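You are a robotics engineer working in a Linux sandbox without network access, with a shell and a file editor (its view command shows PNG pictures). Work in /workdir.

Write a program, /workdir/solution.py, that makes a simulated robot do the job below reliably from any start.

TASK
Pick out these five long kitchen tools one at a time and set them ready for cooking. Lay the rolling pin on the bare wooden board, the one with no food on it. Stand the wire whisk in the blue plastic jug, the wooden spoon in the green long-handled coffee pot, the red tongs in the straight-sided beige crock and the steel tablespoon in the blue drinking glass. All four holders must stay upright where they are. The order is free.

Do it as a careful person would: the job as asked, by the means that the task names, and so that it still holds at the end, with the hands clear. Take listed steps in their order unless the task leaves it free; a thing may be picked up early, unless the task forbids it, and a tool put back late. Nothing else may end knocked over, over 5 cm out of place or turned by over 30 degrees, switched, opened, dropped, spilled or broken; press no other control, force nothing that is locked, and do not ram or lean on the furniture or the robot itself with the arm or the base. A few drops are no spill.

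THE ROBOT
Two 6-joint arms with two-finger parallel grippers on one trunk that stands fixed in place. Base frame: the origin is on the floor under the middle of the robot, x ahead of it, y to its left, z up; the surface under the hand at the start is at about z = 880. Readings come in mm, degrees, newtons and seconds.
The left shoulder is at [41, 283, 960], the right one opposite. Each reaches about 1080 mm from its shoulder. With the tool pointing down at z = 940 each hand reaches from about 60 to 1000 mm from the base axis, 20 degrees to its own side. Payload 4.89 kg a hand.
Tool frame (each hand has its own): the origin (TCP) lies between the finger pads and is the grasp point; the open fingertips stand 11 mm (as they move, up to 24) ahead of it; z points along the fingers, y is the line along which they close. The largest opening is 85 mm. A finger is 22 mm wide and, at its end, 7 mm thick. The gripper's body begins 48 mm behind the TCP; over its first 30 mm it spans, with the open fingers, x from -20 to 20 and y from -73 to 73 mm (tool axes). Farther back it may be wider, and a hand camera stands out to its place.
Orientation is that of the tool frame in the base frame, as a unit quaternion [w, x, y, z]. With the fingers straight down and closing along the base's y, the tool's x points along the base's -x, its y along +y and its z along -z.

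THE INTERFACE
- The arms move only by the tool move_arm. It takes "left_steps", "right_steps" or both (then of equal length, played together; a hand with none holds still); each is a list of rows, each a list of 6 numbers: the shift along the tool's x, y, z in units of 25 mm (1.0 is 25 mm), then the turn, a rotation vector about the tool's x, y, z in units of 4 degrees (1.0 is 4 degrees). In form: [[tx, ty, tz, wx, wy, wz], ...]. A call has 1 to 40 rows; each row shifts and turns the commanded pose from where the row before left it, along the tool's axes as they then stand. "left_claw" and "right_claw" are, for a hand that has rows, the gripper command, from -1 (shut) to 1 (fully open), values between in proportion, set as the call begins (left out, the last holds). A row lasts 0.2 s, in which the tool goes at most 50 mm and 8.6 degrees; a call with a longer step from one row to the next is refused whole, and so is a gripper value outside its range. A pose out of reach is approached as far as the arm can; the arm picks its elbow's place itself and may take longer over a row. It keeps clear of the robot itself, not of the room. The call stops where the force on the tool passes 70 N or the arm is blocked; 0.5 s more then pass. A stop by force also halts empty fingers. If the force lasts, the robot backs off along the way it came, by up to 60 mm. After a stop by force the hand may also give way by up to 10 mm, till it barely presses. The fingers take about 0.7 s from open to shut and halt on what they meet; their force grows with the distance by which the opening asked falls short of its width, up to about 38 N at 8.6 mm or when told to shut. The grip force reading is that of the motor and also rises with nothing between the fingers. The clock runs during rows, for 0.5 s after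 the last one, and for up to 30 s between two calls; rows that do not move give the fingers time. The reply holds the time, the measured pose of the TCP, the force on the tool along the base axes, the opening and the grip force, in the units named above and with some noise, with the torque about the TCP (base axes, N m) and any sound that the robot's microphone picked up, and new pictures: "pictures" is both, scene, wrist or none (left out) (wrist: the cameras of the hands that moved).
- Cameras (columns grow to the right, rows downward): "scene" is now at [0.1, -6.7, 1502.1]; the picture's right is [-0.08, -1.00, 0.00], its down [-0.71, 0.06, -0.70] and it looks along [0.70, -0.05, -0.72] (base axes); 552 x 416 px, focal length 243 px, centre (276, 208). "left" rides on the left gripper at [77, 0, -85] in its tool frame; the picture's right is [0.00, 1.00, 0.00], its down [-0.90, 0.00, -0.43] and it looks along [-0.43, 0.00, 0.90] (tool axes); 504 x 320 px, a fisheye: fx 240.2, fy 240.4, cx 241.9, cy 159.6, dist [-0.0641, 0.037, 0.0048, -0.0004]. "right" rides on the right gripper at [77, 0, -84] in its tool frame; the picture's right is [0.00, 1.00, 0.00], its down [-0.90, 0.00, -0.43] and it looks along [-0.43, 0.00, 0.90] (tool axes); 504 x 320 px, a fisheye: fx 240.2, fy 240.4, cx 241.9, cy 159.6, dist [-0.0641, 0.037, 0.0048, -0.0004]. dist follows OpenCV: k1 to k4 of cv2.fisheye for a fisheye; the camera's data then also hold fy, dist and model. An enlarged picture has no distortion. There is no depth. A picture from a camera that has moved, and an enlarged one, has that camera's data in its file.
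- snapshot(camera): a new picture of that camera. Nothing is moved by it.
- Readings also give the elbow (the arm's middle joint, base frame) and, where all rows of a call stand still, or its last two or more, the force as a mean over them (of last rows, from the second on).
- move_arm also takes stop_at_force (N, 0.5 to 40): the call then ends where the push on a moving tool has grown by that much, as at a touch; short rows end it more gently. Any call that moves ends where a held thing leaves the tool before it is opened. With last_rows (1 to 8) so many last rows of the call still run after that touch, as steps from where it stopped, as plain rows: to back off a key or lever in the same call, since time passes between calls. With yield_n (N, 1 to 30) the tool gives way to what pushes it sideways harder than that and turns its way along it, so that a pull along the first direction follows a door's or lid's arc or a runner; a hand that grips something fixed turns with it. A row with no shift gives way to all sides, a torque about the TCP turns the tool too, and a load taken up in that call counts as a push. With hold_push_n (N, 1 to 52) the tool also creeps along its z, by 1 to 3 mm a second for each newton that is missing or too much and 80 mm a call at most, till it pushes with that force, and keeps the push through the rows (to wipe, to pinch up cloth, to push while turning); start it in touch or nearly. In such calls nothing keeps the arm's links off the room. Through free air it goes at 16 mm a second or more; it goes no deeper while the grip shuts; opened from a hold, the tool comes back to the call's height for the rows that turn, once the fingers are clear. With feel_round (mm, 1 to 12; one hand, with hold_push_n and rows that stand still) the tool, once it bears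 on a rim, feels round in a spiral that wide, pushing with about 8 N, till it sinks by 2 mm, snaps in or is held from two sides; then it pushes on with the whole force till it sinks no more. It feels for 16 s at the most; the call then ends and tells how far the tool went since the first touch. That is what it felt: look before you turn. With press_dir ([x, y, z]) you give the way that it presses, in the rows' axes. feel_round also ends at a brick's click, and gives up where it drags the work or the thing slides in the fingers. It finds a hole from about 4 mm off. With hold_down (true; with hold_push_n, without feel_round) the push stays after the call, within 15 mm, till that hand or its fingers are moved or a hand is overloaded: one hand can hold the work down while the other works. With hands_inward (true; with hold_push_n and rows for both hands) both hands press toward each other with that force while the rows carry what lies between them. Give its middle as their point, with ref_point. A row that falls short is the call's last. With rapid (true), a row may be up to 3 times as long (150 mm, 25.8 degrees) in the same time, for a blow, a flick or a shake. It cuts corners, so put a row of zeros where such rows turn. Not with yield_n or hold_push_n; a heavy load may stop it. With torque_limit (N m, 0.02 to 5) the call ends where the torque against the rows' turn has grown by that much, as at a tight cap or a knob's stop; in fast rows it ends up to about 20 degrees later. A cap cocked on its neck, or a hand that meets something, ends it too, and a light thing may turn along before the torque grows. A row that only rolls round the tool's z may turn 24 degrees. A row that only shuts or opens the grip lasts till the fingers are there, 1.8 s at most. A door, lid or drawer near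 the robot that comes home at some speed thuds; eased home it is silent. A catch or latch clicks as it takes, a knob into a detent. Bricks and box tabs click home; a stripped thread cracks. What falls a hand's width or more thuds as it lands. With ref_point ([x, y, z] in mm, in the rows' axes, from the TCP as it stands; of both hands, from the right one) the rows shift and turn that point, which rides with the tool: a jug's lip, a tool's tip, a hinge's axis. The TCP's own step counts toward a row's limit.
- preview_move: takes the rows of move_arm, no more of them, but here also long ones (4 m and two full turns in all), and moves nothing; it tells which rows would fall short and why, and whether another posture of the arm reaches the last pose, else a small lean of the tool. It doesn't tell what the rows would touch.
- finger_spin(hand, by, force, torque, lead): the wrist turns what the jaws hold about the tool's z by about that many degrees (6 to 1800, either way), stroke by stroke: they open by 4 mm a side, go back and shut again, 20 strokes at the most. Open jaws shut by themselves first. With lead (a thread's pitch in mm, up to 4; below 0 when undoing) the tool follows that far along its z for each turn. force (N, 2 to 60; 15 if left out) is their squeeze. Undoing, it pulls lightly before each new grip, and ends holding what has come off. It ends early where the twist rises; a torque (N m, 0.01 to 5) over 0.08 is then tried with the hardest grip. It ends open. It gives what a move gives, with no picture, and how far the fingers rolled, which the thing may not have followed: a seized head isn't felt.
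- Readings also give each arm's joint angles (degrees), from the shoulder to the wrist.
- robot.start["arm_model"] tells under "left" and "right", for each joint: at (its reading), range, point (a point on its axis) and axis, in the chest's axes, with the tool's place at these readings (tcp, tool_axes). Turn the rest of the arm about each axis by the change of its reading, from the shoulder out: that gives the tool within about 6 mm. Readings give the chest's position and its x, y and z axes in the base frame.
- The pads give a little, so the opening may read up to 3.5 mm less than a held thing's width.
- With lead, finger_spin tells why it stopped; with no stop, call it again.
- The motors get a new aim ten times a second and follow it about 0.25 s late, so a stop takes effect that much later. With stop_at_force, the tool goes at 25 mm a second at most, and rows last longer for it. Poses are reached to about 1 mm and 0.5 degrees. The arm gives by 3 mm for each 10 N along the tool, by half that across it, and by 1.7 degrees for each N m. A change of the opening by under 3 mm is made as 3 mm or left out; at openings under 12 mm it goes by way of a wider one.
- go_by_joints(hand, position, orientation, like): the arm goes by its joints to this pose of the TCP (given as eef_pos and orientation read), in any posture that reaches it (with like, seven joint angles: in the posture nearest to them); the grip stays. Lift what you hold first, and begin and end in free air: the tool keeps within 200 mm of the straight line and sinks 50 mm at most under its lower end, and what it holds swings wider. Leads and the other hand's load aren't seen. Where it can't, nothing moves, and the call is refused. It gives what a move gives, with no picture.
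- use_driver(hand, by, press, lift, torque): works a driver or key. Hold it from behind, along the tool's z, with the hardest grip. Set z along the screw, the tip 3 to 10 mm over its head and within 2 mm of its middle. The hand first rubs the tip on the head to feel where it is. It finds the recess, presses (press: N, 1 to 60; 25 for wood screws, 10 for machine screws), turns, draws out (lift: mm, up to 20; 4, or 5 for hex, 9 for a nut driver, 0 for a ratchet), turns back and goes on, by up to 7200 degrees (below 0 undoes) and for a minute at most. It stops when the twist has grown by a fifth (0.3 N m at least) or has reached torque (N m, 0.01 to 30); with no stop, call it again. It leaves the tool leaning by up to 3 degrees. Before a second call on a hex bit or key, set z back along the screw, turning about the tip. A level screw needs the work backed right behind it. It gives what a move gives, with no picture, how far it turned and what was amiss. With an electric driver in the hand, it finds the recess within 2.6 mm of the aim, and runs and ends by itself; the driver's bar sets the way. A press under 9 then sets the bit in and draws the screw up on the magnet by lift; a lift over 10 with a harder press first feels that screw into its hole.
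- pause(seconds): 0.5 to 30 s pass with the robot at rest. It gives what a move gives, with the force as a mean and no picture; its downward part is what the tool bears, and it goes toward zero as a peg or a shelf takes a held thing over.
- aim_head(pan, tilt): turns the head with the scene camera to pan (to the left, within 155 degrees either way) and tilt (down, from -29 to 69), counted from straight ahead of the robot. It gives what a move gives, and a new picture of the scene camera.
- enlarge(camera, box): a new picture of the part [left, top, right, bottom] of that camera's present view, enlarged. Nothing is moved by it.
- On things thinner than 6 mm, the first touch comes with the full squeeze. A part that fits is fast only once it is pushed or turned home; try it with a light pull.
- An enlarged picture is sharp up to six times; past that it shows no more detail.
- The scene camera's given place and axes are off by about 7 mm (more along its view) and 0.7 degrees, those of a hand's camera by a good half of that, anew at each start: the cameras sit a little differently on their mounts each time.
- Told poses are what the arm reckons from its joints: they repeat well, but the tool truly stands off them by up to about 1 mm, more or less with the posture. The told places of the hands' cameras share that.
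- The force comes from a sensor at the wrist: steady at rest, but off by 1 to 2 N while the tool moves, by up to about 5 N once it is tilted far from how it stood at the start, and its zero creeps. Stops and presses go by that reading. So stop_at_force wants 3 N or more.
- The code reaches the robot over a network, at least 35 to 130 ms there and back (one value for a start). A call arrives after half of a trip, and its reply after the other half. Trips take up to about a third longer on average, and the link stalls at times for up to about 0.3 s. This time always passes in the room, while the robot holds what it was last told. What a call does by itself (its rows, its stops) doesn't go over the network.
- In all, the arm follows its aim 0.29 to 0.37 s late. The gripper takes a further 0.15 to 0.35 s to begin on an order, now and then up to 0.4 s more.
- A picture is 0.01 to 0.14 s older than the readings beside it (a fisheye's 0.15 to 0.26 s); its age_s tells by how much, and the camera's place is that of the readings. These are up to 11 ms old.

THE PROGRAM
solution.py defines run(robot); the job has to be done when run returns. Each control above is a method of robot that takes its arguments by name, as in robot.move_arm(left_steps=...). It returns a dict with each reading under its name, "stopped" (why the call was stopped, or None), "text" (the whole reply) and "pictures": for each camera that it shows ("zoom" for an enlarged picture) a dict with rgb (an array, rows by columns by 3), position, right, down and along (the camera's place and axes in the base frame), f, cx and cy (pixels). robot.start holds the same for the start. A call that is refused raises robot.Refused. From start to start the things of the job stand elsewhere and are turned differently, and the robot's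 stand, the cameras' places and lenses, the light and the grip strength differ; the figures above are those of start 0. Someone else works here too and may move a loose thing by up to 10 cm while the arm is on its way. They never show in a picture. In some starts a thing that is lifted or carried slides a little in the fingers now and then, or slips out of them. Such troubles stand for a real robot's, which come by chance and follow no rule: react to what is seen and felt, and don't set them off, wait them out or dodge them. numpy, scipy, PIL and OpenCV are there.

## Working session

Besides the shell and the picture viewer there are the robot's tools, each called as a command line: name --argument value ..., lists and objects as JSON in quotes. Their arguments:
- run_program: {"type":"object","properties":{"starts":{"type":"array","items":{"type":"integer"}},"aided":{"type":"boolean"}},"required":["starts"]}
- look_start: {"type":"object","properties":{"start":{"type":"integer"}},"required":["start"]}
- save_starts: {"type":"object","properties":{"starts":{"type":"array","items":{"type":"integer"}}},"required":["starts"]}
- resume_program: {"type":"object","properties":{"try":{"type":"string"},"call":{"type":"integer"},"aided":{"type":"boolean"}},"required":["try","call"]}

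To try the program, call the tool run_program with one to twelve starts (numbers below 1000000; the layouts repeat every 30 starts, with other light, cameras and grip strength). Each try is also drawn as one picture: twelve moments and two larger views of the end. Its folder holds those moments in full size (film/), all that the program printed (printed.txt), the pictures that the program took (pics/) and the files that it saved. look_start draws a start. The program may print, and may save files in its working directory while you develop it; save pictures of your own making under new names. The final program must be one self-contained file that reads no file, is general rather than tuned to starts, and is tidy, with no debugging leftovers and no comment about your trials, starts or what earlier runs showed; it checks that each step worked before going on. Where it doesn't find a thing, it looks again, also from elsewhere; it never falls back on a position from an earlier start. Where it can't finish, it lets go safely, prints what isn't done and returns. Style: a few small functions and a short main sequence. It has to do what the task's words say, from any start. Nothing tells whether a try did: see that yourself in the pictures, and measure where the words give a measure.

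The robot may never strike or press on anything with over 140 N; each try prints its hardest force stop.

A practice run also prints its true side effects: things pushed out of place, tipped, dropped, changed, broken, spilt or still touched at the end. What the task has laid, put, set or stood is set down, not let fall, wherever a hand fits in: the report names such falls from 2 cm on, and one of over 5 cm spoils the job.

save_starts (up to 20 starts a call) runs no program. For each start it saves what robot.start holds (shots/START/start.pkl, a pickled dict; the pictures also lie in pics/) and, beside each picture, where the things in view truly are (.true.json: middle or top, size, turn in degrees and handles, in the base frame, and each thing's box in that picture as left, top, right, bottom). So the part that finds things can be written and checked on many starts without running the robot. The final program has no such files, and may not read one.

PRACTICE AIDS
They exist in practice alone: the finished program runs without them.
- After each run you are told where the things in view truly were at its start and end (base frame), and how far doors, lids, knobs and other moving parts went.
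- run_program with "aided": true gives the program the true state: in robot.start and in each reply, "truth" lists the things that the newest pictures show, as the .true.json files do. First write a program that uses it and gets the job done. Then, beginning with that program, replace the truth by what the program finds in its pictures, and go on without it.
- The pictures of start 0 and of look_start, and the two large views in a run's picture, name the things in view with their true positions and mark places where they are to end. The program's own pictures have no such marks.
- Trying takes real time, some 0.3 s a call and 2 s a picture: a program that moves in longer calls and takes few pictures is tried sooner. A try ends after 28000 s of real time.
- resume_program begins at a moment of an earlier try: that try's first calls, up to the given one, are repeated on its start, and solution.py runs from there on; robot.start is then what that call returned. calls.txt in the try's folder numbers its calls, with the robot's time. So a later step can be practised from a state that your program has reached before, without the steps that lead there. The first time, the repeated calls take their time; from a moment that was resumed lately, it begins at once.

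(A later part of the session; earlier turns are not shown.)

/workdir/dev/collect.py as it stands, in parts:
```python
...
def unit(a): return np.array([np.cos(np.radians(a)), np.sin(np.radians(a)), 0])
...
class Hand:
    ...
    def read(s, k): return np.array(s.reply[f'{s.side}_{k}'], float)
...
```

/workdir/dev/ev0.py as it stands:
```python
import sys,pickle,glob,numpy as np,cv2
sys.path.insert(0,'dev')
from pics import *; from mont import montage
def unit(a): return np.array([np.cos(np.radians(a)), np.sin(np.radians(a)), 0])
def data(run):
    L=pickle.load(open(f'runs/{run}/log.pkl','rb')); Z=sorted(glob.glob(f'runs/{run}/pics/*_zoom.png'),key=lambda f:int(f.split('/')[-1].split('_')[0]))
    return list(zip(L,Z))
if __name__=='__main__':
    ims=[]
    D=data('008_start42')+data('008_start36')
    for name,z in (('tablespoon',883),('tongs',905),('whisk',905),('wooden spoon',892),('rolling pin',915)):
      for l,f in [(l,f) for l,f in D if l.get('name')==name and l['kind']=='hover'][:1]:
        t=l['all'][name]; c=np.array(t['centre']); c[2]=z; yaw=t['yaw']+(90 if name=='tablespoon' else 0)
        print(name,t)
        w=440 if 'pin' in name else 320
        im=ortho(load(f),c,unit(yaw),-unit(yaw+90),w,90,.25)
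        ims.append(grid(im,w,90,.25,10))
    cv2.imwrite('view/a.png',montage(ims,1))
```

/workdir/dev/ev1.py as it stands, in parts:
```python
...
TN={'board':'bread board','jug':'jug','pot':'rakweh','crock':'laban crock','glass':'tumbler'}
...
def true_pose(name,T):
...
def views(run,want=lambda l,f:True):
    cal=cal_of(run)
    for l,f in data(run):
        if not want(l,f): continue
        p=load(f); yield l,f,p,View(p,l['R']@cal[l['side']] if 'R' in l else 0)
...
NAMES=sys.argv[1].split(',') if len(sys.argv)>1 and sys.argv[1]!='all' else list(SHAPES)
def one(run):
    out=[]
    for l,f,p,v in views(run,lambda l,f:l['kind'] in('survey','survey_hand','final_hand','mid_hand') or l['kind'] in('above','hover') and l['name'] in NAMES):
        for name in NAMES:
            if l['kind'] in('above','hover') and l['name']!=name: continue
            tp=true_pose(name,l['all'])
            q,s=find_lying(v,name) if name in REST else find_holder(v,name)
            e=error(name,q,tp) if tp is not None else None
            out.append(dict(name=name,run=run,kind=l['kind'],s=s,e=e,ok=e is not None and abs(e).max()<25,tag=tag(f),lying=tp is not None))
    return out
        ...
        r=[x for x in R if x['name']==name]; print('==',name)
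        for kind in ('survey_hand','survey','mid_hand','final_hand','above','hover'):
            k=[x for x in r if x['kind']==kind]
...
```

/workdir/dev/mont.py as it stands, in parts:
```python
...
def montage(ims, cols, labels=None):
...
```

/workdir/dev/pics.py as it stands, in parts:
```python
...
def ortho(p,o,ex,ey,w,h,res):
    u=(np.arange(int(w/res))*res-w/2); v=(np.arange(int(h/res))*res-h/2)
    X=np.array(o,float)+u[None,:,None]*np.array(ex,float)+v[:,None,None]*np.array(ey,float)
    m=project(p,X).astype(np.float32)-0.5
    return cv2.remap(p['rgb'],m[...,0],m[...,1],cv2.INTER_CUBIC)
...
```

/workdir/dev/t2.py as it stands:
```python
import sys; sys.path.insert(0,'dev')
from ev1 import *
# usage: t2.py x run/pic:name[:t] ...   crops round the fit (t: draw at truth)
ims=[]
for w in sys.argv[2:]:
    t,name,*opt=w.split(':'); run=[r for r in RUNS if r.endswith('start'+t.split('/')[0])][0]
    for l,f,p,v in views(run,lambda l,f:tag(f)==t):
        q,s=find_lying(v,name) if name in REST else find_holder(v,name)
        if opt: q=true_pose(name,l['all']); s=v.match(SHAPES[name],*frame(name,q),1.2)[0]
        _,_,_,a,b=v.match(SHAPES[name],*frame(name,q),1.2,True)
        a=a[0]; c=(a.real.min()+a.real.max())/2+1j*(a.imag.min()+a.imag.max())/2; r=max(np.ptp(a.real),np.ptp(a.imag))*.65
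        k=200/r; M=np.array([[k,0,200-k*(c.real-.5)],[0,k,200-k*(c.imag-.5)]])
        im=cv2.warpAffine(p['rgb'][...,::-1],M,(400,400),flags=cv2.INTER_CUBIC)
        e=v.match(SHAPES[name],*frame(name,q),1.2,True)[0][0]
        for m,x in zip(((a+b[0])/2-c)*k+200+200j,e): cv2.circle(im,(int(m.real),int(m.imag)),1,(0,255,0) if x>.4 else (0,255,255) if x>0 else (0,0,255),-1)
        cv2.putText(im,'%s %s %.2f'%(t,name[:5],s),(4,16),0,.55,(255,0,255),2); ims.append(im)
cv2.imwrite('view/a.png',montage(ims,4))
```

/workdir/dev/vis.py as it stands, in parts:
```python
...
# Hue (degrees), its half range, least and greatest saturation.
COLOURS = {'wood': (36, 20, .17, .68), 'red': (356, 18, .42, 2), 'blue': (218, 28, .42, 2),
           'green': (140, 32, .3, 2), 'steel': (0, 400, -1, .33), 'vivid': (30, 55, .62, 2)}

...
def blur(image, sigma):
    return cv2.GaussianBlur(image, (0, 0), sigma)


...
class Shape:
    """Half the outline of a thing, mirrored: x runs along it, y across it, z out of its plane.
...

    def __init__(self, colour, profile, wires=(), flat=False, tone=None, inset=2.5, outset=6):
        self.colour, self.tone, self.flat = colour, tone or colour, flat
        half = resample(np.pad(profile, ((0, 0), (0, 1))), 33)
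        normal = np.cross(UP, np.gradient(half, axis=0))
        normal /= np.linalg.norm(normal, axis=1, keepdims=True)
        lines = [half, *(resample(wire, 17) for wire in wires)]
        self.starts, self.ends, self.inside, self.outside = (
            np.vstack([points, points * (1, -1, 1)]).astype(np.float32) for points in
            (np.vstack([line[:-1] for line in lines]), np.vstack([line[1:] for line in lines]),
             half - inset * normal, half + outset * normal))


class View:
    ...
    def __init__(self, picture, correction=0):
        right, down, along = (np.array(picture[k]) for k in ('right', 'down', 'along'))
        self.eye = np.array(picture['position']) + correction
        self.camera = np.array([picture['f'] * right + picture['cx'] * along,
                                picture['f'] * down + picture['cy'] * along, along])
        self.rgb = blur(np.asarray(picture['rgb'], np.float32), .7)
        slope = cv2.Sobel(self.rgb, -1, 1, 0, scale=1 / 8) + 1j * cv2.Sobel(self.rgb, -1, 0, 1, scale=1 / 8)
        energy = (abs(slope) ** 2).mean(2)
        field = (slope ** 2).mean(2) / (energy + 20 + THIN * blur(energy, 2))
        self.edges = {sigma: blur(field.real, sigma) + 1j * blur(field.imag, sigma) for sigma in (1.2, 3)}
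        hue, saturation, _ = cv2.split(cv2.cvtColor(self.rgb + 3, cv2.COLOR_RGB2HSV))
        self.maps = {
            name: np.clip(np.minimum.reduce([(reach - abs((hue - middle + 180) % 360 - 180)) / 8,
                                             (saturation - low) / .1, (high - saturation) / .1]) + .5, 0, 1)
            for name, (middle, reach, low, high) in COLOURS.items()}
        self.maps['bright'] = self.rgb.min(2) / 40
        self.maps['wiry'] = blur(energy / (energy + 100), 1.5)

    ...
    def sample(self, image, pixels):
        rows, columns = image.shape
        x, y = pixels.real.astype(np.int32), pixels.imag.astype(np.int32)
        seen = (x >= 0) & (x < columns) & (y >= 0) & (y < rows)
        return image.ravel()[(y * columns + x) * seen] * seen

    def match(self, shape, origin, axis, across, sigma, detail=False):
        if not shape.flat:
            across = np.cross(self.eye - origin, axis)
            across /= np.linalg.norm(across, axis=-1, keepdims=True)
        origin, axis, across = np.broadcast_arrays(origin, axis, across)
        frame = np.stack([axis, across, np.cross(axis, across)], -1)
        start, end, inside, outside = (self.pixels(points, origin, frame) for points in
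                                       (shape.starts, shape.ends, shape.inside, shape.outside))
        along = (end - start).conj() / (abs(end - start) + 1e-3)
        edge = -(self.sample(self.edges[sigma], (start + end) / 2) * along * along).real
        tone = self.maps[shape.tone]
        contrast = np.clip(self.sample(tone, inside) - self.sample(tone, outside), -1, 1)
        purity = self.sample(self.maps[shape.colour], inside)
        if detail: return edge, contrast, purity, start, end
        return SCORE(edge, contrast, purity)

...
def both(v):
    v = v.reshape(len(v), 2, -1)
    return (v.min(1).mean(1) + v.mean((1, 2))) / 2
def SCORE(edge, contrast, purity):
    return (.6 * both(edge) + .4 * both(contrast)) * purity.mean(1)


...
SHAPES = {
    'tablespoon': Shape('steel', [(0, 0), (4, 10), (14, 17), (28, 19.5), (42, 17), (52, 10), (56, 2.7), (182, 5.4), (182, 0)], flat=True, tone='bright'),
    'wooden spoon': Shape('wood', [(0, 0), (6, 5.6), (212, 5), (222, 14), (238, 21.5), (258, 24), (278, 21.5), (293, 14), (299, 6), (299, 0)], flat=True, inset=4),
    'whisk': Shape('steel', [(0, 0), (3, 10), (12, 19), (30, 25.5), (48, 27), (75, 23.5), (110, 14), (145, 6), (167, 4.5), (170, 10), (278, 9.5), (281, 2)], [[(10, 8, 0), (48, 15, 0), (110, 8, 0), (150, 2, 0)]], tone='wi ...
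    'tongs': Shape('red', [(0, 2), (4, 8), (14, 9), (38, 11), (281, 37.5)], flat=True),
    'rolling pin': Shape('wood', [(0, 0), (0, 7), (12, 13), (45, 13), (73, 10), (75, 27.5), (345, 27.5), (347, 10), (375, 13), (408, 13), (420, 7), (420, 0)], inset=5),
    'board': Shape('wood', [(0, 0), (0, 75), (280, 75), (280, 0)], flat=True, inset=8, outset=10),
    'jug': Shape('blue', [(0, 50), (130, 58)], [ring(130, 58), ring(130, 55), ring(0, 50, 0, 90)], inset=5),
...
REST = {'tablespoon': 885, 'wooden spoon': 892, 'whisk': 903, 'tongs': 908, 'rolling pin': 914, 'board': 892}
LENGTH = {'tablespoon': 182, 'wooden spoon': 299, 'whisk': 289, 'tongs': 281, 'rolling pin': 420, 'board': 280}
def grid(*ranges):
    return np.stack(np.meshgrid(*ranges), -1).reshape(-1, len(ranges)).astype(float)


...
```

View /workdir/view/a.png

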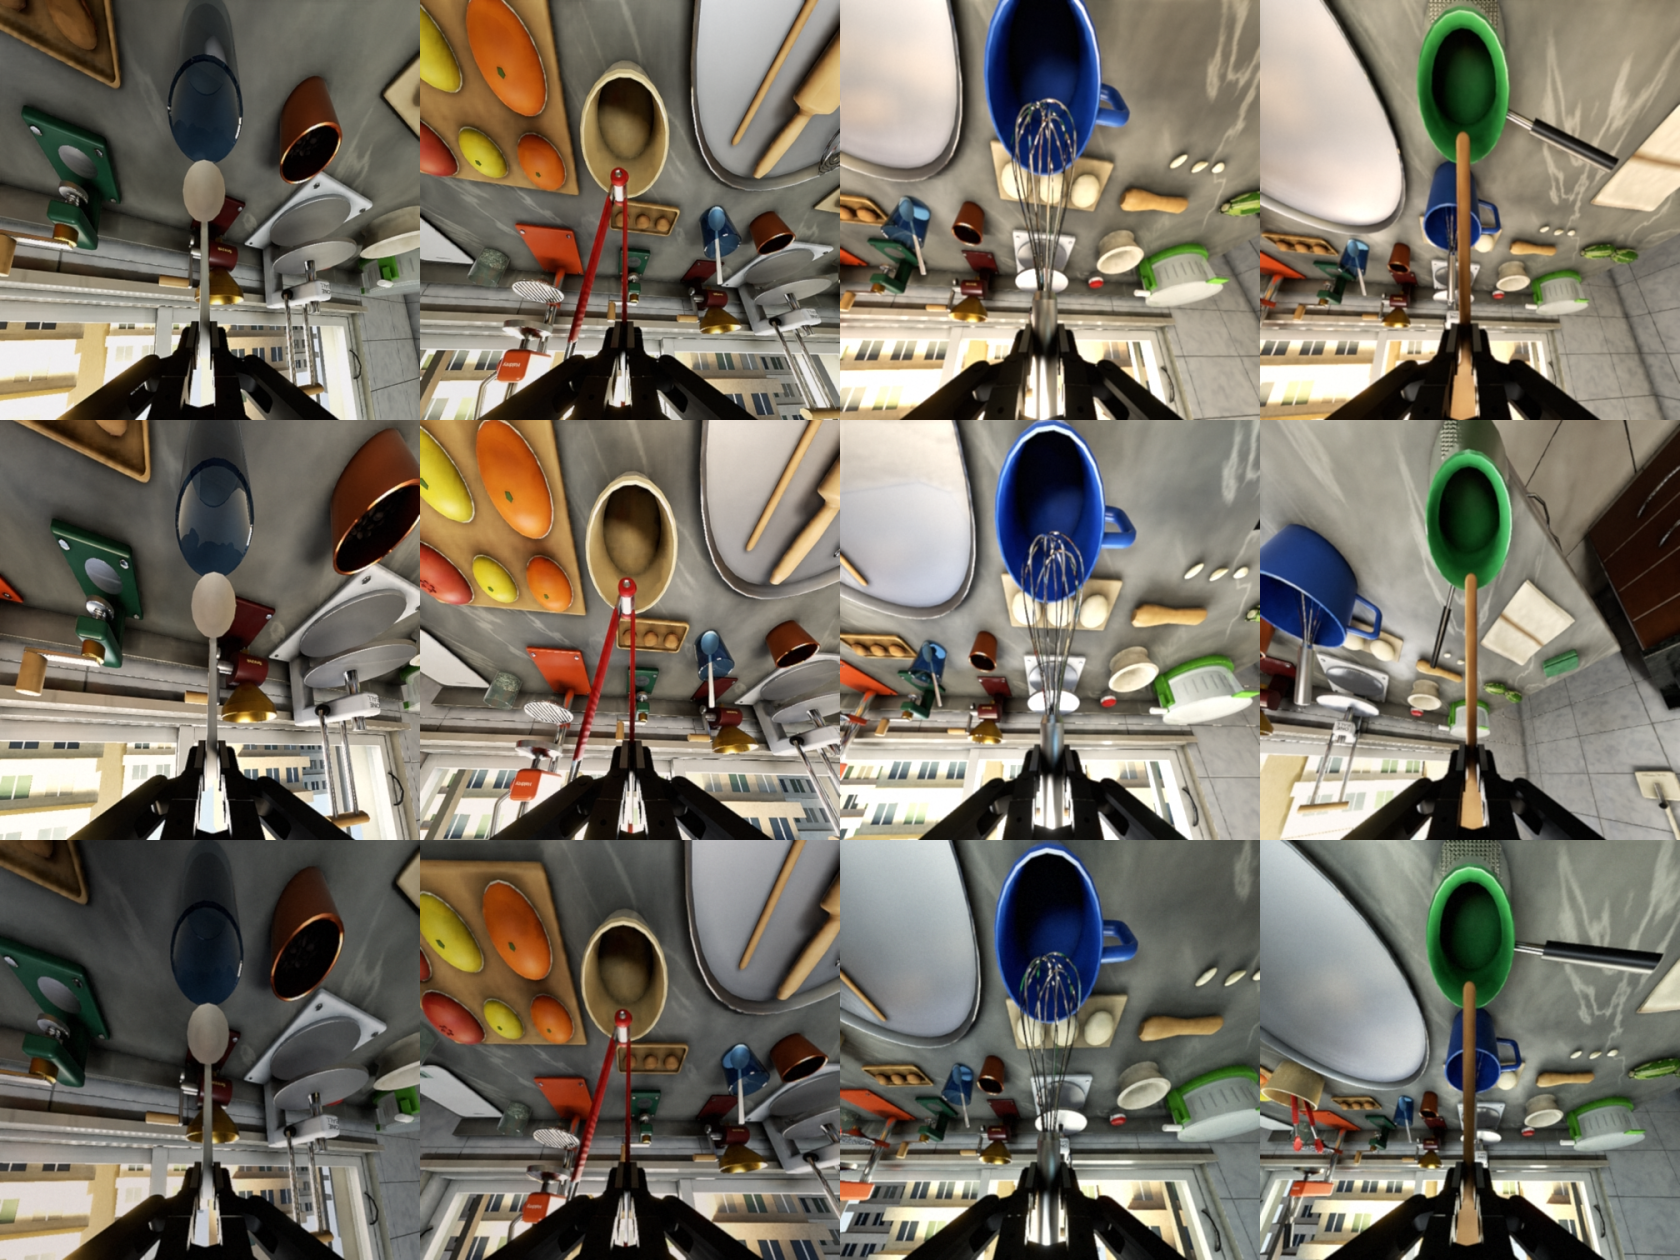

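```bash
cd /workdir; python3 - <<'E'
s=open('dev/vis.py').read()
s=s.replace("flat=False, tone=None, inset=2.5, outset=6):","flat=False, tone=None, core=.5, outset=6):")
s=s.replace("self.colour, self.tone, self.flat = colour, tone or colour, flat","self.colour, self.tone, self.flat = colour, tone, flat")
s=s.replace("half - inset * normal, half + outset * normal))","half * (.94, core, 1) + (.03 * half[-1, 0], 0, 0), half + outset * normal))")
s=s.replace("""        tone = self.maps[shape.tone]
        contrast = np.clip(self.sample(tone, inside) - self.sample(tone, outside), -1, 1)
""","""        contrast = edge
        if shape.tone:
            contrast = np.clip(self.sample(self.maps[shape.tone], inside) - self.sample(self.maps[shape.tone], outside), -1, 1)
""")
for k in (', inset=4',', inset=5',', inset=8'): s=s.replace(k,'')
s=s.replace("(299, 0)], flat=True)","(299, 0)], flat=True, tone='warm')").replace("(420, 0)])","(420, 0)], tone='warm')").replace("flat=True, outset=10)","flat=True, tone='warm', outset=10)").replace("(281, 37.5)], flat=True)","(281, 37.5)], flat=True, tone='red', core=1)")
s=s.replace("'whisk': Shape('steel'","'whisk': Shape('wiry'")
s=s.replace("self.rgb.min(2) / 40","self.rgb.min(2) / 60\n        self.maps['warm'] = (self.rgb[..., 0] - self.rgb[..., 2]) / 35")
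s=s.replace("'wood': (36, 20, .17, .68)","'wood': (40, 25, .13, .68)").replace("'blue': (218, 28, .42, 2)","'blue': (218, 28, .3, 2)")
open('dev/vis.py','w').write(s)
s=open('dev/ev1.py').read()
s=s.replace("l['kind'] in('survey','survey_hand','final_hand','mid_hand') or l['kind'] in('above','hover') and l['name'] in NAMES)","l['kind'] in KINDS and (l['kind'] not in OWN or l['name'] in NAMES or HOLDER.get(l['name']) in NAMES))")
s=s.replace("if l['kind'] in('above','hover') and l['name']!=name: continue","if l['kind'] in OWN and name!=(l['name'] if l['kind'] in OWN[:2] else HOLDER.get(l['name'])): continue")
s=s.replace("def one(run):","OWN=('above','hover','peek','mouth'); KINDS=os.environ.get('KINDS','survey_hand,mid_hand,final_hand,above,hover,peek,mouth').split(',')\nHOLDER={'tablespoon':'glass','tongs':'crock','whisk':'jug','wooden spoon':'pot'}\ndef one(run):")
s=s.replace("for kind in ('survey_hand','survey','mid_hand','final_hand','above','hover'):","for kind in KINDS:")
s=s.replace("tp=true_pose(name,l['all'])\n            q,s","tp=true_pose(name,l['all'] if TN.get(name,name) in l['all'] else last)\n            q,s").replace("    out=[]\n    for l,f,p,v in views(run,lambda","    out=[]; last=data(run)[4][0]['all']\n    for l,f,p,v in views(run,lambda")
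open('dev/ev1.py','w').write(s)
E
export OMP_NUM_THREADS=1 OPENBLAS_NUM_THREADS=1; for t in 0 .5; do echo THIN $t; THIN=$t KINDS=survey_hand,mid_hand,final_hand,above,hover python3 dev/ev1.py "tablespoon,whisk,wooden spoon"; done;  THIN=.5 KINDS=survey_hand,final_hand,peek,mouth python3 dev/ev1.py "jug,pot,crock,glass"
```

```text
THIN 0
== tablespoon
  survey_hand true 0.79(76/004) 0.84 0.84 0.88 | false 0.69(89/003) 0.65(70/003) | err [-3.3 -0.1 -0.4] [3.9 7.  1.3]
  mid_hand    true  | false 0.71(89/108) 0.65(76/108) | err
  final_hand  true  | false 0.70(78/209) 0.64(76/179) | err
  above       true 0.00(31/012) 0.64 0.65 0.90 | false 0.62(31/012) | err [-3.1  0.3 -0.2] [2.8 4.3 0.6]
  hover       true 0.64(31/015) 0.73 0.78 0.86 | false  | err [-4.5  0.4 -0.2] [1.8 2.  0.6]
== whisk
  survey_hand true 0.00(31/003) 0.00 0.00 0.00 | false 0.36(73/003) 0.36(70/003) | err
  mid_hand    true 0.00(31/110) 0.00 0.00 0.00 | false 0.44(79/108) 0.42(72/110) | err
  final_hand  true  | false 0.35(78/209) 0.32(70/180) | err
  above       true 0.25(76/115) 0.30 0.31 0.45 | false  | err [5.7 0.6 0.5] [6.4 2.4 0.7]
  hover       true 0.28(70/118) 0.30 0.31 0.40 | false  | err [-3.   1.4  0.1] [7.  3.6 3.9]
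== wooden spoon
  survey_hand true 0.00(70/003) 0.52 0.57 0.62 | false 0.67(31/004) 0.66(70/003) | err [-1.   1.8  0.6] [4.5 6.3 1.1]
  mid_hand    true 0.85(86/110) 0.87 0.87 0.91 | false  | err [-1.1  1.4  0.3] [4.3 5.4 1.6]
  final_hand  true  | false 0.77(54/182) 0.75(76/179) | err
  above       true 0.86(76/148) 0.89 0.90 0.92 | false  | err [ 2.1  0.3 -0. ] [3.4 3.1 0.4]
  hover       true 0.86(70/151) 0.88 0.89 0.90 | false  | err [ 2.4  0.3 -0.1] [2.  2.  0.5]
THIN .5
== tablespoon
  survey_hand true 0.65(76/004) 0.70 0.71 0.73 | false 0.54(89/003) 0.50(70/003) | err [-3.7 -0.1 -0.4] [4.1 7.  1.5]
  mid_hand    true  | false 0.56(76/108) 0.54(89/108) | err
  final_hand  true  | false 0.57(78/209) 0.55(76/179) | err
  above       true 0.00(31/012) 0.55 0.55 0.74 | false 0.51(31/012) | err [-3.2  0.4 -0.1] [3.  4.5 0.5]
  hover       true 0.53(31/015) 0.62 0.66 0.72 | false  | err [-4.5  0.4 -0.2] [2.2 2.  0.6]
== whisk
  survey_hand true 0.00(31/003) 0.00 0.00 0.21 | false 0.27(70/003) 0.27(73/003) | err [ 7.3  7.  -1.4] [0. 0. 0.]
  mid_hand    true 0.00(31/110) 0.00 0.00 0.00 | false 0.33(79/108) 0.32(72/110) | err
  final_hand  true  | false 0.27(78/209) 0.26(70/180) | err
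  above       true 0.20(76/115) 0.24 0.25 0.35 | false  | err [5.7 0.6 0.5] [3.9 2.5 0.9]
  hover       true 0.22(70/118) 0.24 0.24 0.31 | false  | err [-4.4  0.8  0.2] [7.4 3.8 2.8]
== wooden spoon
  survey_hand true 0.00(31/003) 0.00 0.00 0.49 | false 0.57(70/003) 0.55(31/004) | err [-0.3  1.5  0.3] [4.3 3.9 2.6]
  mid_hand    true 0.71(76/108) 0.71 0.71 0.74 | false  | err [-2.1  1.3  0.1] [5.3 7.  1.1]
  final_hand  true  | false 0.63(54/182) 0.62(76/179) | err
  above       true 0.73(76/148) 0.76 0.76 0.78 | false  | err [ 2.   0.4 -0.1] [2.7 3.3 0.6]
  hover       true 0.72(70/151) 0.73 0.73 0.75 | false  | err [ 2.6  0.3 -0. ] [2.  1.9 0.5]
== jug
  survey_hand true 0.39(54/003) 0.39 0.43 0.51 | false 0.05(65/004) 0.04(76/004) | err [ 2.5 -0.5] [6.  3.3]
  final_hand  true 0.14(54/182) 0.28 0.29 0.50 | false 0.05(54/183) 0.04(31/184) | err [ 2.3 -1.1] [5.4 3.7]
  peek        true 0.16(62/160) 0.20 0.21 0.34 | false  | err [ 1.5 -0.1] [3.1 2. ]
  mouth       true 0.15(62/163) 0.21 0.21 0.33 | false  | err [1.4 0. ] [2.7 1.5]
== pot
  survey_hand true 0.27(86/004) 0.27 0.29 0.36 | false 0.30(31/003) 0.07(54/004) | err [ 1.5 -0.6] [3.1 3.7]
  final_hand  true 0.23(76/179) 0.23 0.25 0.33 | false 0.11(86/180) 0.11(54/183) | err [ 0.9 -1.1] [4.5 3.8]
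  peek        true 0.20(31/168) 0.22 0.24 0.29 | false  | err [1.9 1. ] [2.7 3.1]
  mouth       true 0.20(62/195) 0.21 0.21 0.29 | false  | err [1.2 0.8] [2.6 2.8]
== crock
  survey_hand true 0.37(86/005) 0.39 0.40 0.46 | false 0.46(76/004) 0.35(76/003) | err [-1.8 -0.3] [4.8 7. ]
  final_hand  true 0.33(72/184) 0.33 0.34 0.43 | false 0.19(70/179) 0.18(78/209) | err [-2.4 -0.2] [6.3 7.1]
  peek        true 0.00(73/064) 0.26 0.27 0.36 | false 0.31(73/064) | err [-0.5  0.2] [4.9 2.1]
  mouth       true 0.25(89/069) 0.25 0.27 0.31 | false  | err [-1.2  0.5] [3.3 2.7]
== glass
  survey_hand true 0.35(76/003) 0.38 0.38 0.47 | false  | err [ 4.3 -0.6] [10.  8.]
  final_hand  true 0.26(79/180) 0.28 0.28 0.40 | false 0.28(89/178) 0.27(54/182) | err [0.2 0.2] [5.8 6.8]
  peek        true 0.09(73/030) 0.17 0.20 0.31 | false  | err [-0.8  1.3] [6.6 3.6]
  mouth       true 0.13(73/033) 0.19 0.20 0.31 | false  | err [-0.9  0.9] [8.1 4. ]
```

```bash
cd /workdir; python3 - <<'E'
s=open('dev/vis.py').read()
s=s.replace("'whisk': Shape('wiry'","'whisk': Shape('steel'")
s=s.replace("self.maps['wiry'] = blur(energy / (energy + 100), 1.5)","self.maps['wiry'] = 2.5 * blur(energy / (energy + 100), 2) - self.maps['warm']")
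s=s.replace("(299, 0)], flat=True, tone='warm')","(299, 0)], flat=True, tone='wood')")
s=s.replace("'wood': (40, 25, .13, .68)","'wood': (40, 25, .17, .68)").replace("'steel': (0, 400, -1, .33)","'steel': (0, 400, -1, .38)")
open('dev/vis.py','w').write(s)
E
export OMP_NUM_THREADS=1 OPENBLAS_NUM_THREADS=1; KINDS=survey_hand,mid_hand,final_hand,above,hover python3 dev/ev1.py "whisk,wooden spoon,rolling pin,board,tongs"; KINDS=survey_hand,final_hand,peek,mouth python3 dev/ev1.py "jug,pot,crock,glass"
```

```text
== whisk
  survey_hand true 0.00(54/003) 0.00 0.00 0.61 | false 0.67(54/004) 0.63(76/004) | err [ 4.7 -0.7  0.2] [ 8.3 13.1  6.5]
  mid_hand    true 0.00(89/108) 0.40 0.57 0.68 | false 0.66(54/111) 0.59(62/138) | err [4.5 1.5 3.5] [14.7 18.6  6.3]
  final_hand  true  | false 0.67(54/183) 0.59(62/207) | err
  above       true 0.56(76/115) 0.64 0.65 0.79 | false  | err [2.5 0.9 0.8] [7.2 2.4 0.9]
  hover       true 0.64(89/117) 0.65 0.65 0.78 | false  | err [-4.2  1.5 -0.4] [2.6 5.5 2.1]
== wooden spoon
  survey_hand true 0.60(76/004) 0.60 0.62 0.70 | false 0.43(70/003) 0.43(86/004) | err [ 1.7 -1.7 -0.4] [3.8 7.8 0.7]
  mid_hand    true 0.85(86/110) 0.85 0.87 0.91 | false  | err [-0.7  1.2  0.1] [4.2 5.8 1.7]
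  final_hand  true  | false 0.75(54/182) 0.73(76/179) | err
  above       true 0.84(76/148) 0.89 0.90 0.92 | false  | err [ 2.4  0.2 -0.1] [3.2 3.1 0.5]
  hover       true 0.84(70/151) 0.88 0.89 0.90 | false  | err [ 2.4  0.3 -0.1] [2.  2.  0.6]
== rolling pin
  survey_hand true 0.63(54/004) 0.64 0.66 0.80 | false  | err [-7.2  0.2 -0.1] [ 5.7 12.3  1.2]
  mid_hand    true 0.27(86/110) 0.36 0.36 0.63 | false 0.24(70/108) 0.24(76/108) | err [-4.5  1.1 -0. ] [11.1  7.3  0.7]
  final_hand  true 0.00(31/183) 0.29 0.36 0.62 | false 0.30(31/184) 0.27(72/183) | err [-4.4  1.3 -0.1] [10.9  7.5  0.6]
  above       true 0.78(31/085) 0.78 0.81 0.84 | false  | err [-2.  -0.4 -0.2] [5.1 3.3 0.3]
  hover       true 0.71(54/087) 0.74 0.76 0.79 | false  | err [ 5.1 -0.4 -0.1] [8.8 1.7 0.1]
== board
  survey_hand true 0.49(86/005) 0.80 0.82 0.89 | false 0.52(31/003) 0.52(89/003) | err [ 1.8 -0.5 -0.2] [5.1 6.9 0.6]
  mid_hand    true 0.45(86/110) 0.61 0.66 0.78 | false 0.34(70/108) 0.29(79/108) | err [ 1.9 -0.7 -0.1] [4.6 8.3 0.8]
  final_hand  true 0.45(86/180) 0.59 0.67 0.77 | false 0.33(70/179) 0.31(76/179) | err [ 1.6 -0.8 -0.1] [5.  8.7 0.8]
== tongs
  survey_hand true 0.34(54/003) 0.45 0.47 0.53 | false 0.50(54/004) | err [ 9.9 -0.8  0.3] [13.7  7.1  2.5]
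  mid_hand    true  | false 0.50(76/109) 0.48(79/109) | err
  final_hand  true  | false 0.51(65/232) 0.49(79/180) | err
  above       true 0.00(31/050) 0.00 0.00 0.33 | false 0.46(65/049) 0.45(79/048) | err [21.3  0.8  0.7] [0.9 0.4 0. ]
  hover       true 0.00(31/052) 0.00 0.00 0.00 | false 0.54(65/051) 0.54(65/080) | err
== jug
  survey_hand true 0.57(79/003) 0.59 0.62 0.74 | false 0.06(76/004) 0.06(72/004) | err [ 3.  -0.6] [5.4 3.4]
  final_hand  true 0.21(54/182) 0.39 0.41 0.72 | false 0.07(54/183) 0.07(79/180) | err [ 2.  -1.3] [5.9 3.9]
  peek        true 0.23(62/160) 0.28 0.30 0.50 | false  | err [ 1.6 -0.1] [3.3 2.4]
  mouth       true 0.22(62/163) 0.30 0.30 0.49 | false  | err [1.5 0. ] [2.5 1.7]
== pot
  survey_hand true 0.38(86/004) 0.39 0.40 0.52 | false 0.43(31/003) 0.10(54/004) | err [ 1.4 -0.7] [3.4 3.6]
  final_hand  true 0.31(76/179) 0.32 0.36 0.47 | false 0.16(54/183) 0.16(86/180) | err [ 0.8 -1. ] [4.3 3.7]
  peek        true 0.29(31/168) 0.34 0.34 0.44 | false  | err [1.9 0.9] [2.7 3.2]
  mouth       true 0.28(89/167) 0.30 0.30 0.43 | false  | err [1.3 0.9] [2.6 2.7]
== crock
  survey_hand true 0.52(86/005) 0.56 0.58 0.66 | false 0.65(76/004) 0.49(76/003) | err [-1.4 -0.4] [6.4 7. ]
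  final_hand  true 0.46(72/184) 0.47 0.47 0.60 | false 0.28(70/179) 0.25(62/206) | err [-1.9 -0.2] [5.8 7.1]
  peek        true 0.41(76/065) 0.41 0.42 0.55 | false  | err [-0.6  0.6] [4.9 3.7]
  mouth       true 0.37(89/069) 0.39 0.42 0.48 | false  | err [-1.3  0.4] [3.2 2.9]
== glass
  survey_hand true 0.48(76/003) 0.52 0.52 0.66 | false  | err [ 3.6 -0.7] [9.3 8.2]
  final_hand  true 0.41(62/206) 0.41 0.42 0.56 | false 0.45(89/178) 0.42(76/179) | err [0.  0.3] [5.7 6.6]
  peek        true 0.13(73/030) 0.27 0.27 0.43 | false  | err [-0.7  1.3] [6.2 3.5]
  mouth       true 0.18(73/033) 0.26 0.26 0.44 | false  | err [-0.3  0.9] [7.5 3.5]
```

```bash
cd /workdir; python3 - <<'E'
s=open('dev/vis.py').read()
a=s.index("        contrast = edge\n"); b=s.index("        purity =")
s=s[:a]+"""        contrast = both(edge)
        if shape.tone:
            tones = self.sample(self.maps[shape.tone], inside), self.sample(self.maps[shape.tone], outside)
            contrast = (tones[0] - tones[1]).mean(1) / 2 / np.sqrt(np.hstack(tones).var(1) + .02)
"""+s[b:]
s=s.replace("(.6 * both(edge) + .4 * both(contrast)) * purity.mean(1)","(both(edge) + contrast) / 2 * purity.mean(1)")
s=s.replace("half * (.94, core, 1) + (.03 * half[-1, 0], 0, 0)","(half - half[-1] * (.5, 0, 0)) * core + half[-1] * (.5, 0, 0)").replace("core=.5,","core=(.94, .5, 1),")
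s=s.replace("2.5 * blur(energy / (energy + 100), 2) - self.maps['warm']","blur(energy / (energy + 100), 2) - self.maps['warm'] / 4")
open('dev/vis.py','w').write(s)
E
export OMP_NUM_THREADS=1 OPENBLAS_NUM_THREADS=1; KINDS=survey_hand,mid_hand,final_hand,above,hover python3 dev/ev1.py "tablespoon,whisk,wooden spoon,rolling pin,board,tongs"
```

```text
== tablespoon
  survey_hand true 0.79(76/004) 0.81 0.81 0.88 | false 0.69(89/003) 0.66(70/003) | err [-3.7 -0.1 -0.3] [4.  7.2 1.2]
  mid_hand    true  | false 0.70(89/108) 0.66(65/135) | err
  final_hand  true  | false 0.71(78/209) 0.67(73/208) | err
  above       true 0.00(31/012) 0.68 0.70 0.86 | false 0.61(31/012) | err [-3.5  0.4 -0.2] [2.8 4.2 0.6]
  hover       true 0.61(31/015) 0.75 0.77 0.85 | false  | err [-4.3  0.3 -0.2] [2.2 2.  0.6]
== whisk
  survey_hand true 0.00(54/003) 0.00 0.00 0.62 | false 0.64(54/004) 0.62(76/004) | err [5.3 3.8 0.8] [11.2 11.   4.8]
  mid_hand    true 0.45(70/109) 0.46 0.55 0.63 | false 0.62(54/111) 0.55(76/109) | err [3.6 1.5 2.1] [15.6 19.2  4.2]
  final_hand  true  | false 0.64(54/183) 0.57(78/209) | err
  above       true 0.55(76/115) 0.62 0.64 0.76 | false  | err [2.9 1.  0.9] [7.1 2.7 1.3]
  hover       true 0.65(89/117) 0.65 0.66 0.75 | false  | err [-4.8  2.  -0.1] [4.1 4.8 1.6]
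== wooden spoon
  survey_hand true 0.63(76/004) 0.63 0.64 0.73 | false 0.60(65/003) 0.59(54/003) | err [ 2.2 -1.7 -0.5] [3.4 7.8 0.8]
  mid_hand    true 0.85(86/110) 0.86 0.87 0.90 | false  | err [-1.2  1.6  0.3] [4.8 5.4 1.7]
  final_hand  true  | false 0.77(54/182) 0.74(76/179) | err
  above       true 0.86(76/148) 0.89 0.90 0.92 | false  | err [ 2.4  0.2 -0.1] [3.2 3.1 0.4]
  hover       true 0.85(70/151) 0.88 0.89 0.90 | false  | err [ 2.5  0.4 -0.1] [1.9 1.9 0.5]
== rolling pin
  survey_hand true 0.63(54/004) 0.67 0.70 0.81 | false  | err [-7.3  1.1  0.1] [6.7 8.  1.4]
  mid_hand    true 0.28(86/110) 0.35 0.41 0.69 | false 0.27(70/108) 0.26(31/110) | err [-5.1 -0.3 -0. ] [11.7  7.4  0.5]
  final_hand  true 0.00(31/183) 0.28 0.36 0.69 | false 0.37(31/184) 0.29(76/179) | err [-6.  -0.4 -0. ] [12.5  7.   0.7]
  above       true 0.77(31/085) 0.80 0.83 0.85 | false  | err [-2.1 -0.4 -0.2] [4.9 3.  0.4]
  hover       true 0.73(54/087) 0.76 0.76 0.81 | false  | err [ 5.  -0.2 -0.1] [9.6 1.4 0.3]
== board
  survey_hand true 0.50(86/005) 0.81 0.82 0.90 | false 0.57(31/003) 0.57(89/003) | err [ 1.9 -0.5 -0.1] [5.1 7.3 0.7]
  mid_hand    true 0.00(86/109) 0.62 0.69 0.79 | false 0.44(86/110) 0.37(70/108) | err [ 2.  -0.9 -0. ] [4.7 8.  0.7]
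  final_hand  true 0.00(86/179) 0.60 0.69 0.78 | false 0.45(86/180) 0.37(70/179) | err [ 1.5 -1.  -0.1] [5.2 9.1 0.8]
== tongs
  survey_hand true 0.44(62/004) 0.45 0.46 0.53 | false  | err [ 7.3 -0.8  0.4] [11.5  7.8  1. ]
  mid_hand    true  | false 0.48(76/109) 0.48(79/109) | err
  final_hand  true  | false 0.48(79/180) 0.47(65/232) | err
  above       true 0.00(31/050) 0.00 0.00 0.00 | false 0.47(65/049) 0.44(76/049) | err
  hover       true 0.00(31/052) 0.00 0.00 0.00 | false 0.52(65/051) 0.51(65/080) | err
```

```bash
cd /workdir; python3 dev/t2.py all 54/004:whisk 76/004:whisk 54/003:whisk:t 76/003:whisk:t 65/049:tongs 65/049:tongs:t 65/051:tongs 65/051:tongs:t 86/005:board "86/110:rolling pin" "31/184:rolling pin" 31/015:tablespoon
```

```text
(no output)
```

View /workdir/view/a.png

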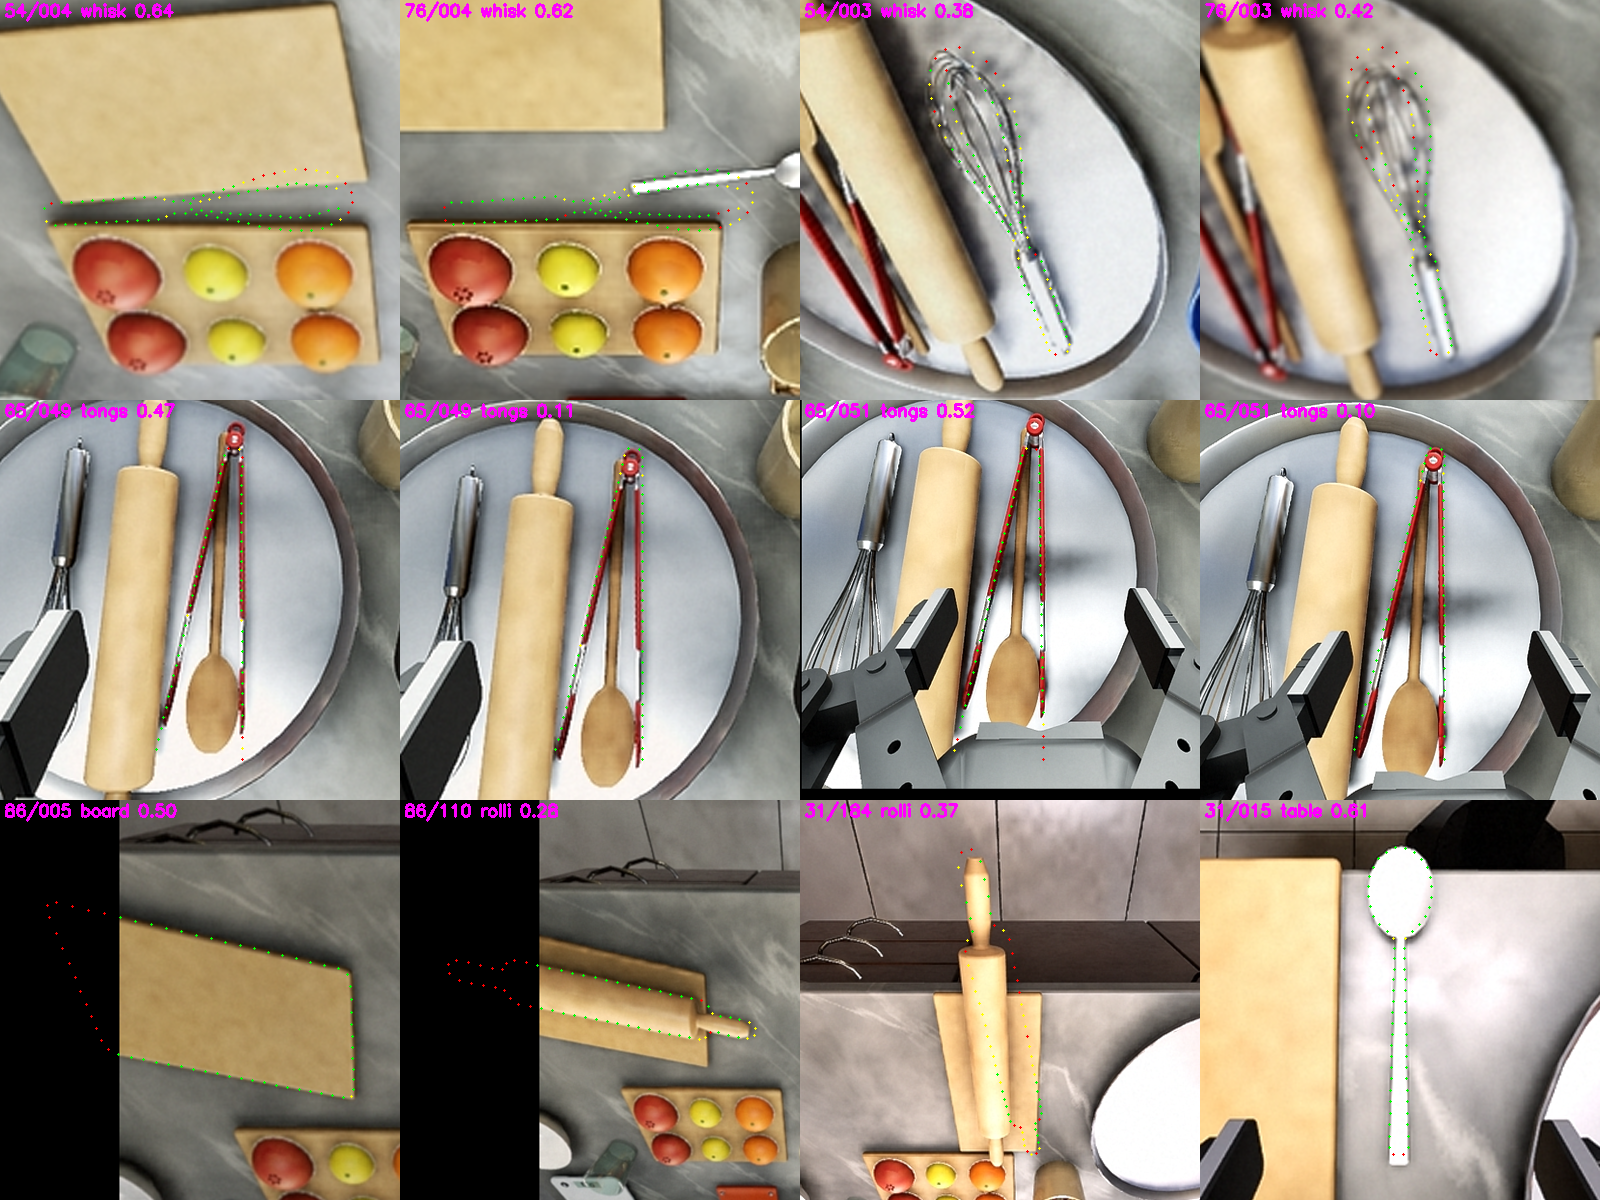

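```bash
cd /workdir; python3 - <<'E'
s=open('dev/vis.py').read()
s=s.replace("self.maps['wiry'] = blur(energy / (energy + 100), 2) - self.maps['warm'] / 4","""grey, patch = self.rgb.max(2), np.ones((5, 5))
        lines = cv2.morphologyEx(grey, cv2.MORPH_CLOSE, patch) - cv2.morphologyEx(grey, cv2.MORPH_OPEN, patch)
        self.maps['wiry'] = blur(np.minimum(lines / 15, 1), 2.5)""")
s=s.replace("[(0, 2), (4, 8), (14, 9), (38, 11), (281, 37.5)], flat=True, tone='red', core=1)","[(0, 0), (5, 5), (18, 5), (281, 35)], flat=True, tone='red', core=1, outset=9)")
open('dev/vis.py','w').write(s)
E
export OMP_NUM_THREADS=1 OPENBLAS_NUM_THREADS=1; KINDS=survey_hand,mid_hand,final_hand,above,hover python3 dev/ev1.py "whisk,tongs"
python3 - <<'E'
import sys; sys.argv=sys.argv[:1]; sys.path.insert(0,'dev')
from ev1 import *
ims=[]
for run in ('014_start65','014_start76'):
  for l,f,p,v in views(run,lambda l,f:l['kind']=='hover' and l['name'] in('tongs','whisk')):
    name=l['name']; tp=true_pose(name,l['all']); p['position']=v.eye
    im=ortho(p,np.r_[tp[:2],REST[name]+(4 if name=='tongs' else 0)],unit(tp[2]),-unit(tp[2]+90),320,90,.25)
    im=grid(im,320,90,.25,10)
    for q in SHAPES[name].starts: cv2.circle(im,(int((q[0]-LENGTH[name]/2+160)*4),int((45-q[1])*4)),2,(255,0,0),-1)
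    ims.append(im)
cv2.imwrite('view/a.png',montage(ims[:2]+ims[-2:],1))
E
```

```text
== whisk
  survey_hand true 0.60(70/004) 0.60 0.63 0.72 | false 0.55(73/004) 0.49(89/004) | err [5.8 1.3 1.1] [5.  8.1 4.2]
  mid_hand    true 0.58(70/109) 0.63 0.64 0.73 | false 0.53(89/109) 0.52(73/140) | err [5.1 0.9 1.7] [9.7 6.4 5.9]
  final_hand  true  | false 0.61(72/184) 0.60(78/209) | err
  above       true 0.62(76/115) 0.70 0.71 0.80 | false  | err [0.4 0.7 0.9] [7.6 2.6 1.5]
  hover       true 0.67(89/117) 0.68 0.69 0.78 | false  | err [-4.4  1.3 -0.8] [3.  6.3 1.9]
== tongs
  survey_hand true 0.51(54/004) 0.52 0.52 0.57 | false  | err [-1.2 -1.1  0.5] [8.1 7.5 0.4]
  mid_hand    true  | false 0.48(76/109) 0.47(79/109) | err
  final_hand  true  | false 0.48(76/180) 0.47(79/180) | err
  above       true 0.39(78/049) 0.40 0.40 0.54 | false  | err [2.9 0.5 0.1] [5.5 1.9 0.4]
  hover       true 0.54(89/051) 0.54 0.55 0.60 | false  | err [4.  0.1 0.3] [5.3 1.  0.7]libpng warning: Image height exceeds user limit in IHDR
libpng error: Invalid IHDR data
```

View /workdir/view/a.png

```text
The path /workdir/view/a.png does not exist. Please provide a valid path.
```

```bash
cd /workdir; python3 - <<'E'
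import sys; sys.argv=sys.argv[:1]; sys.path.insert(0,'dev')
from ev1 import *
import pics
ims=[]
for run in ('014_start65','014_start76'):
  for l,f,p,v in views(run,lambda l,f:l['kind']=='hover' and l['name'] in('tongs','whisk')):
    name=l['name']; tp=true_pose(name,l['all']); p['position']=v.eye
    im=ortho(p,np.r_[tp[:2],REST[name]+(4 if name=='tongs' else 0)],unit(tp[2]),-unit(tp[2]+90),320,90,.3)
    im=pics.grid(im,320,90,.3,20)
    for q in SHAPES[name].starts: cv2.circle(im,(int((q[0]-LENGTH[name]/2+160)/.3),int((45-q[1])/.3)),2,(255,0,0),-1)
    ims.append(im)
cv2.imwrite('view/a.png',montage(ims[:1]+ims[-2:],1))
E
```

```text
(no output)
```

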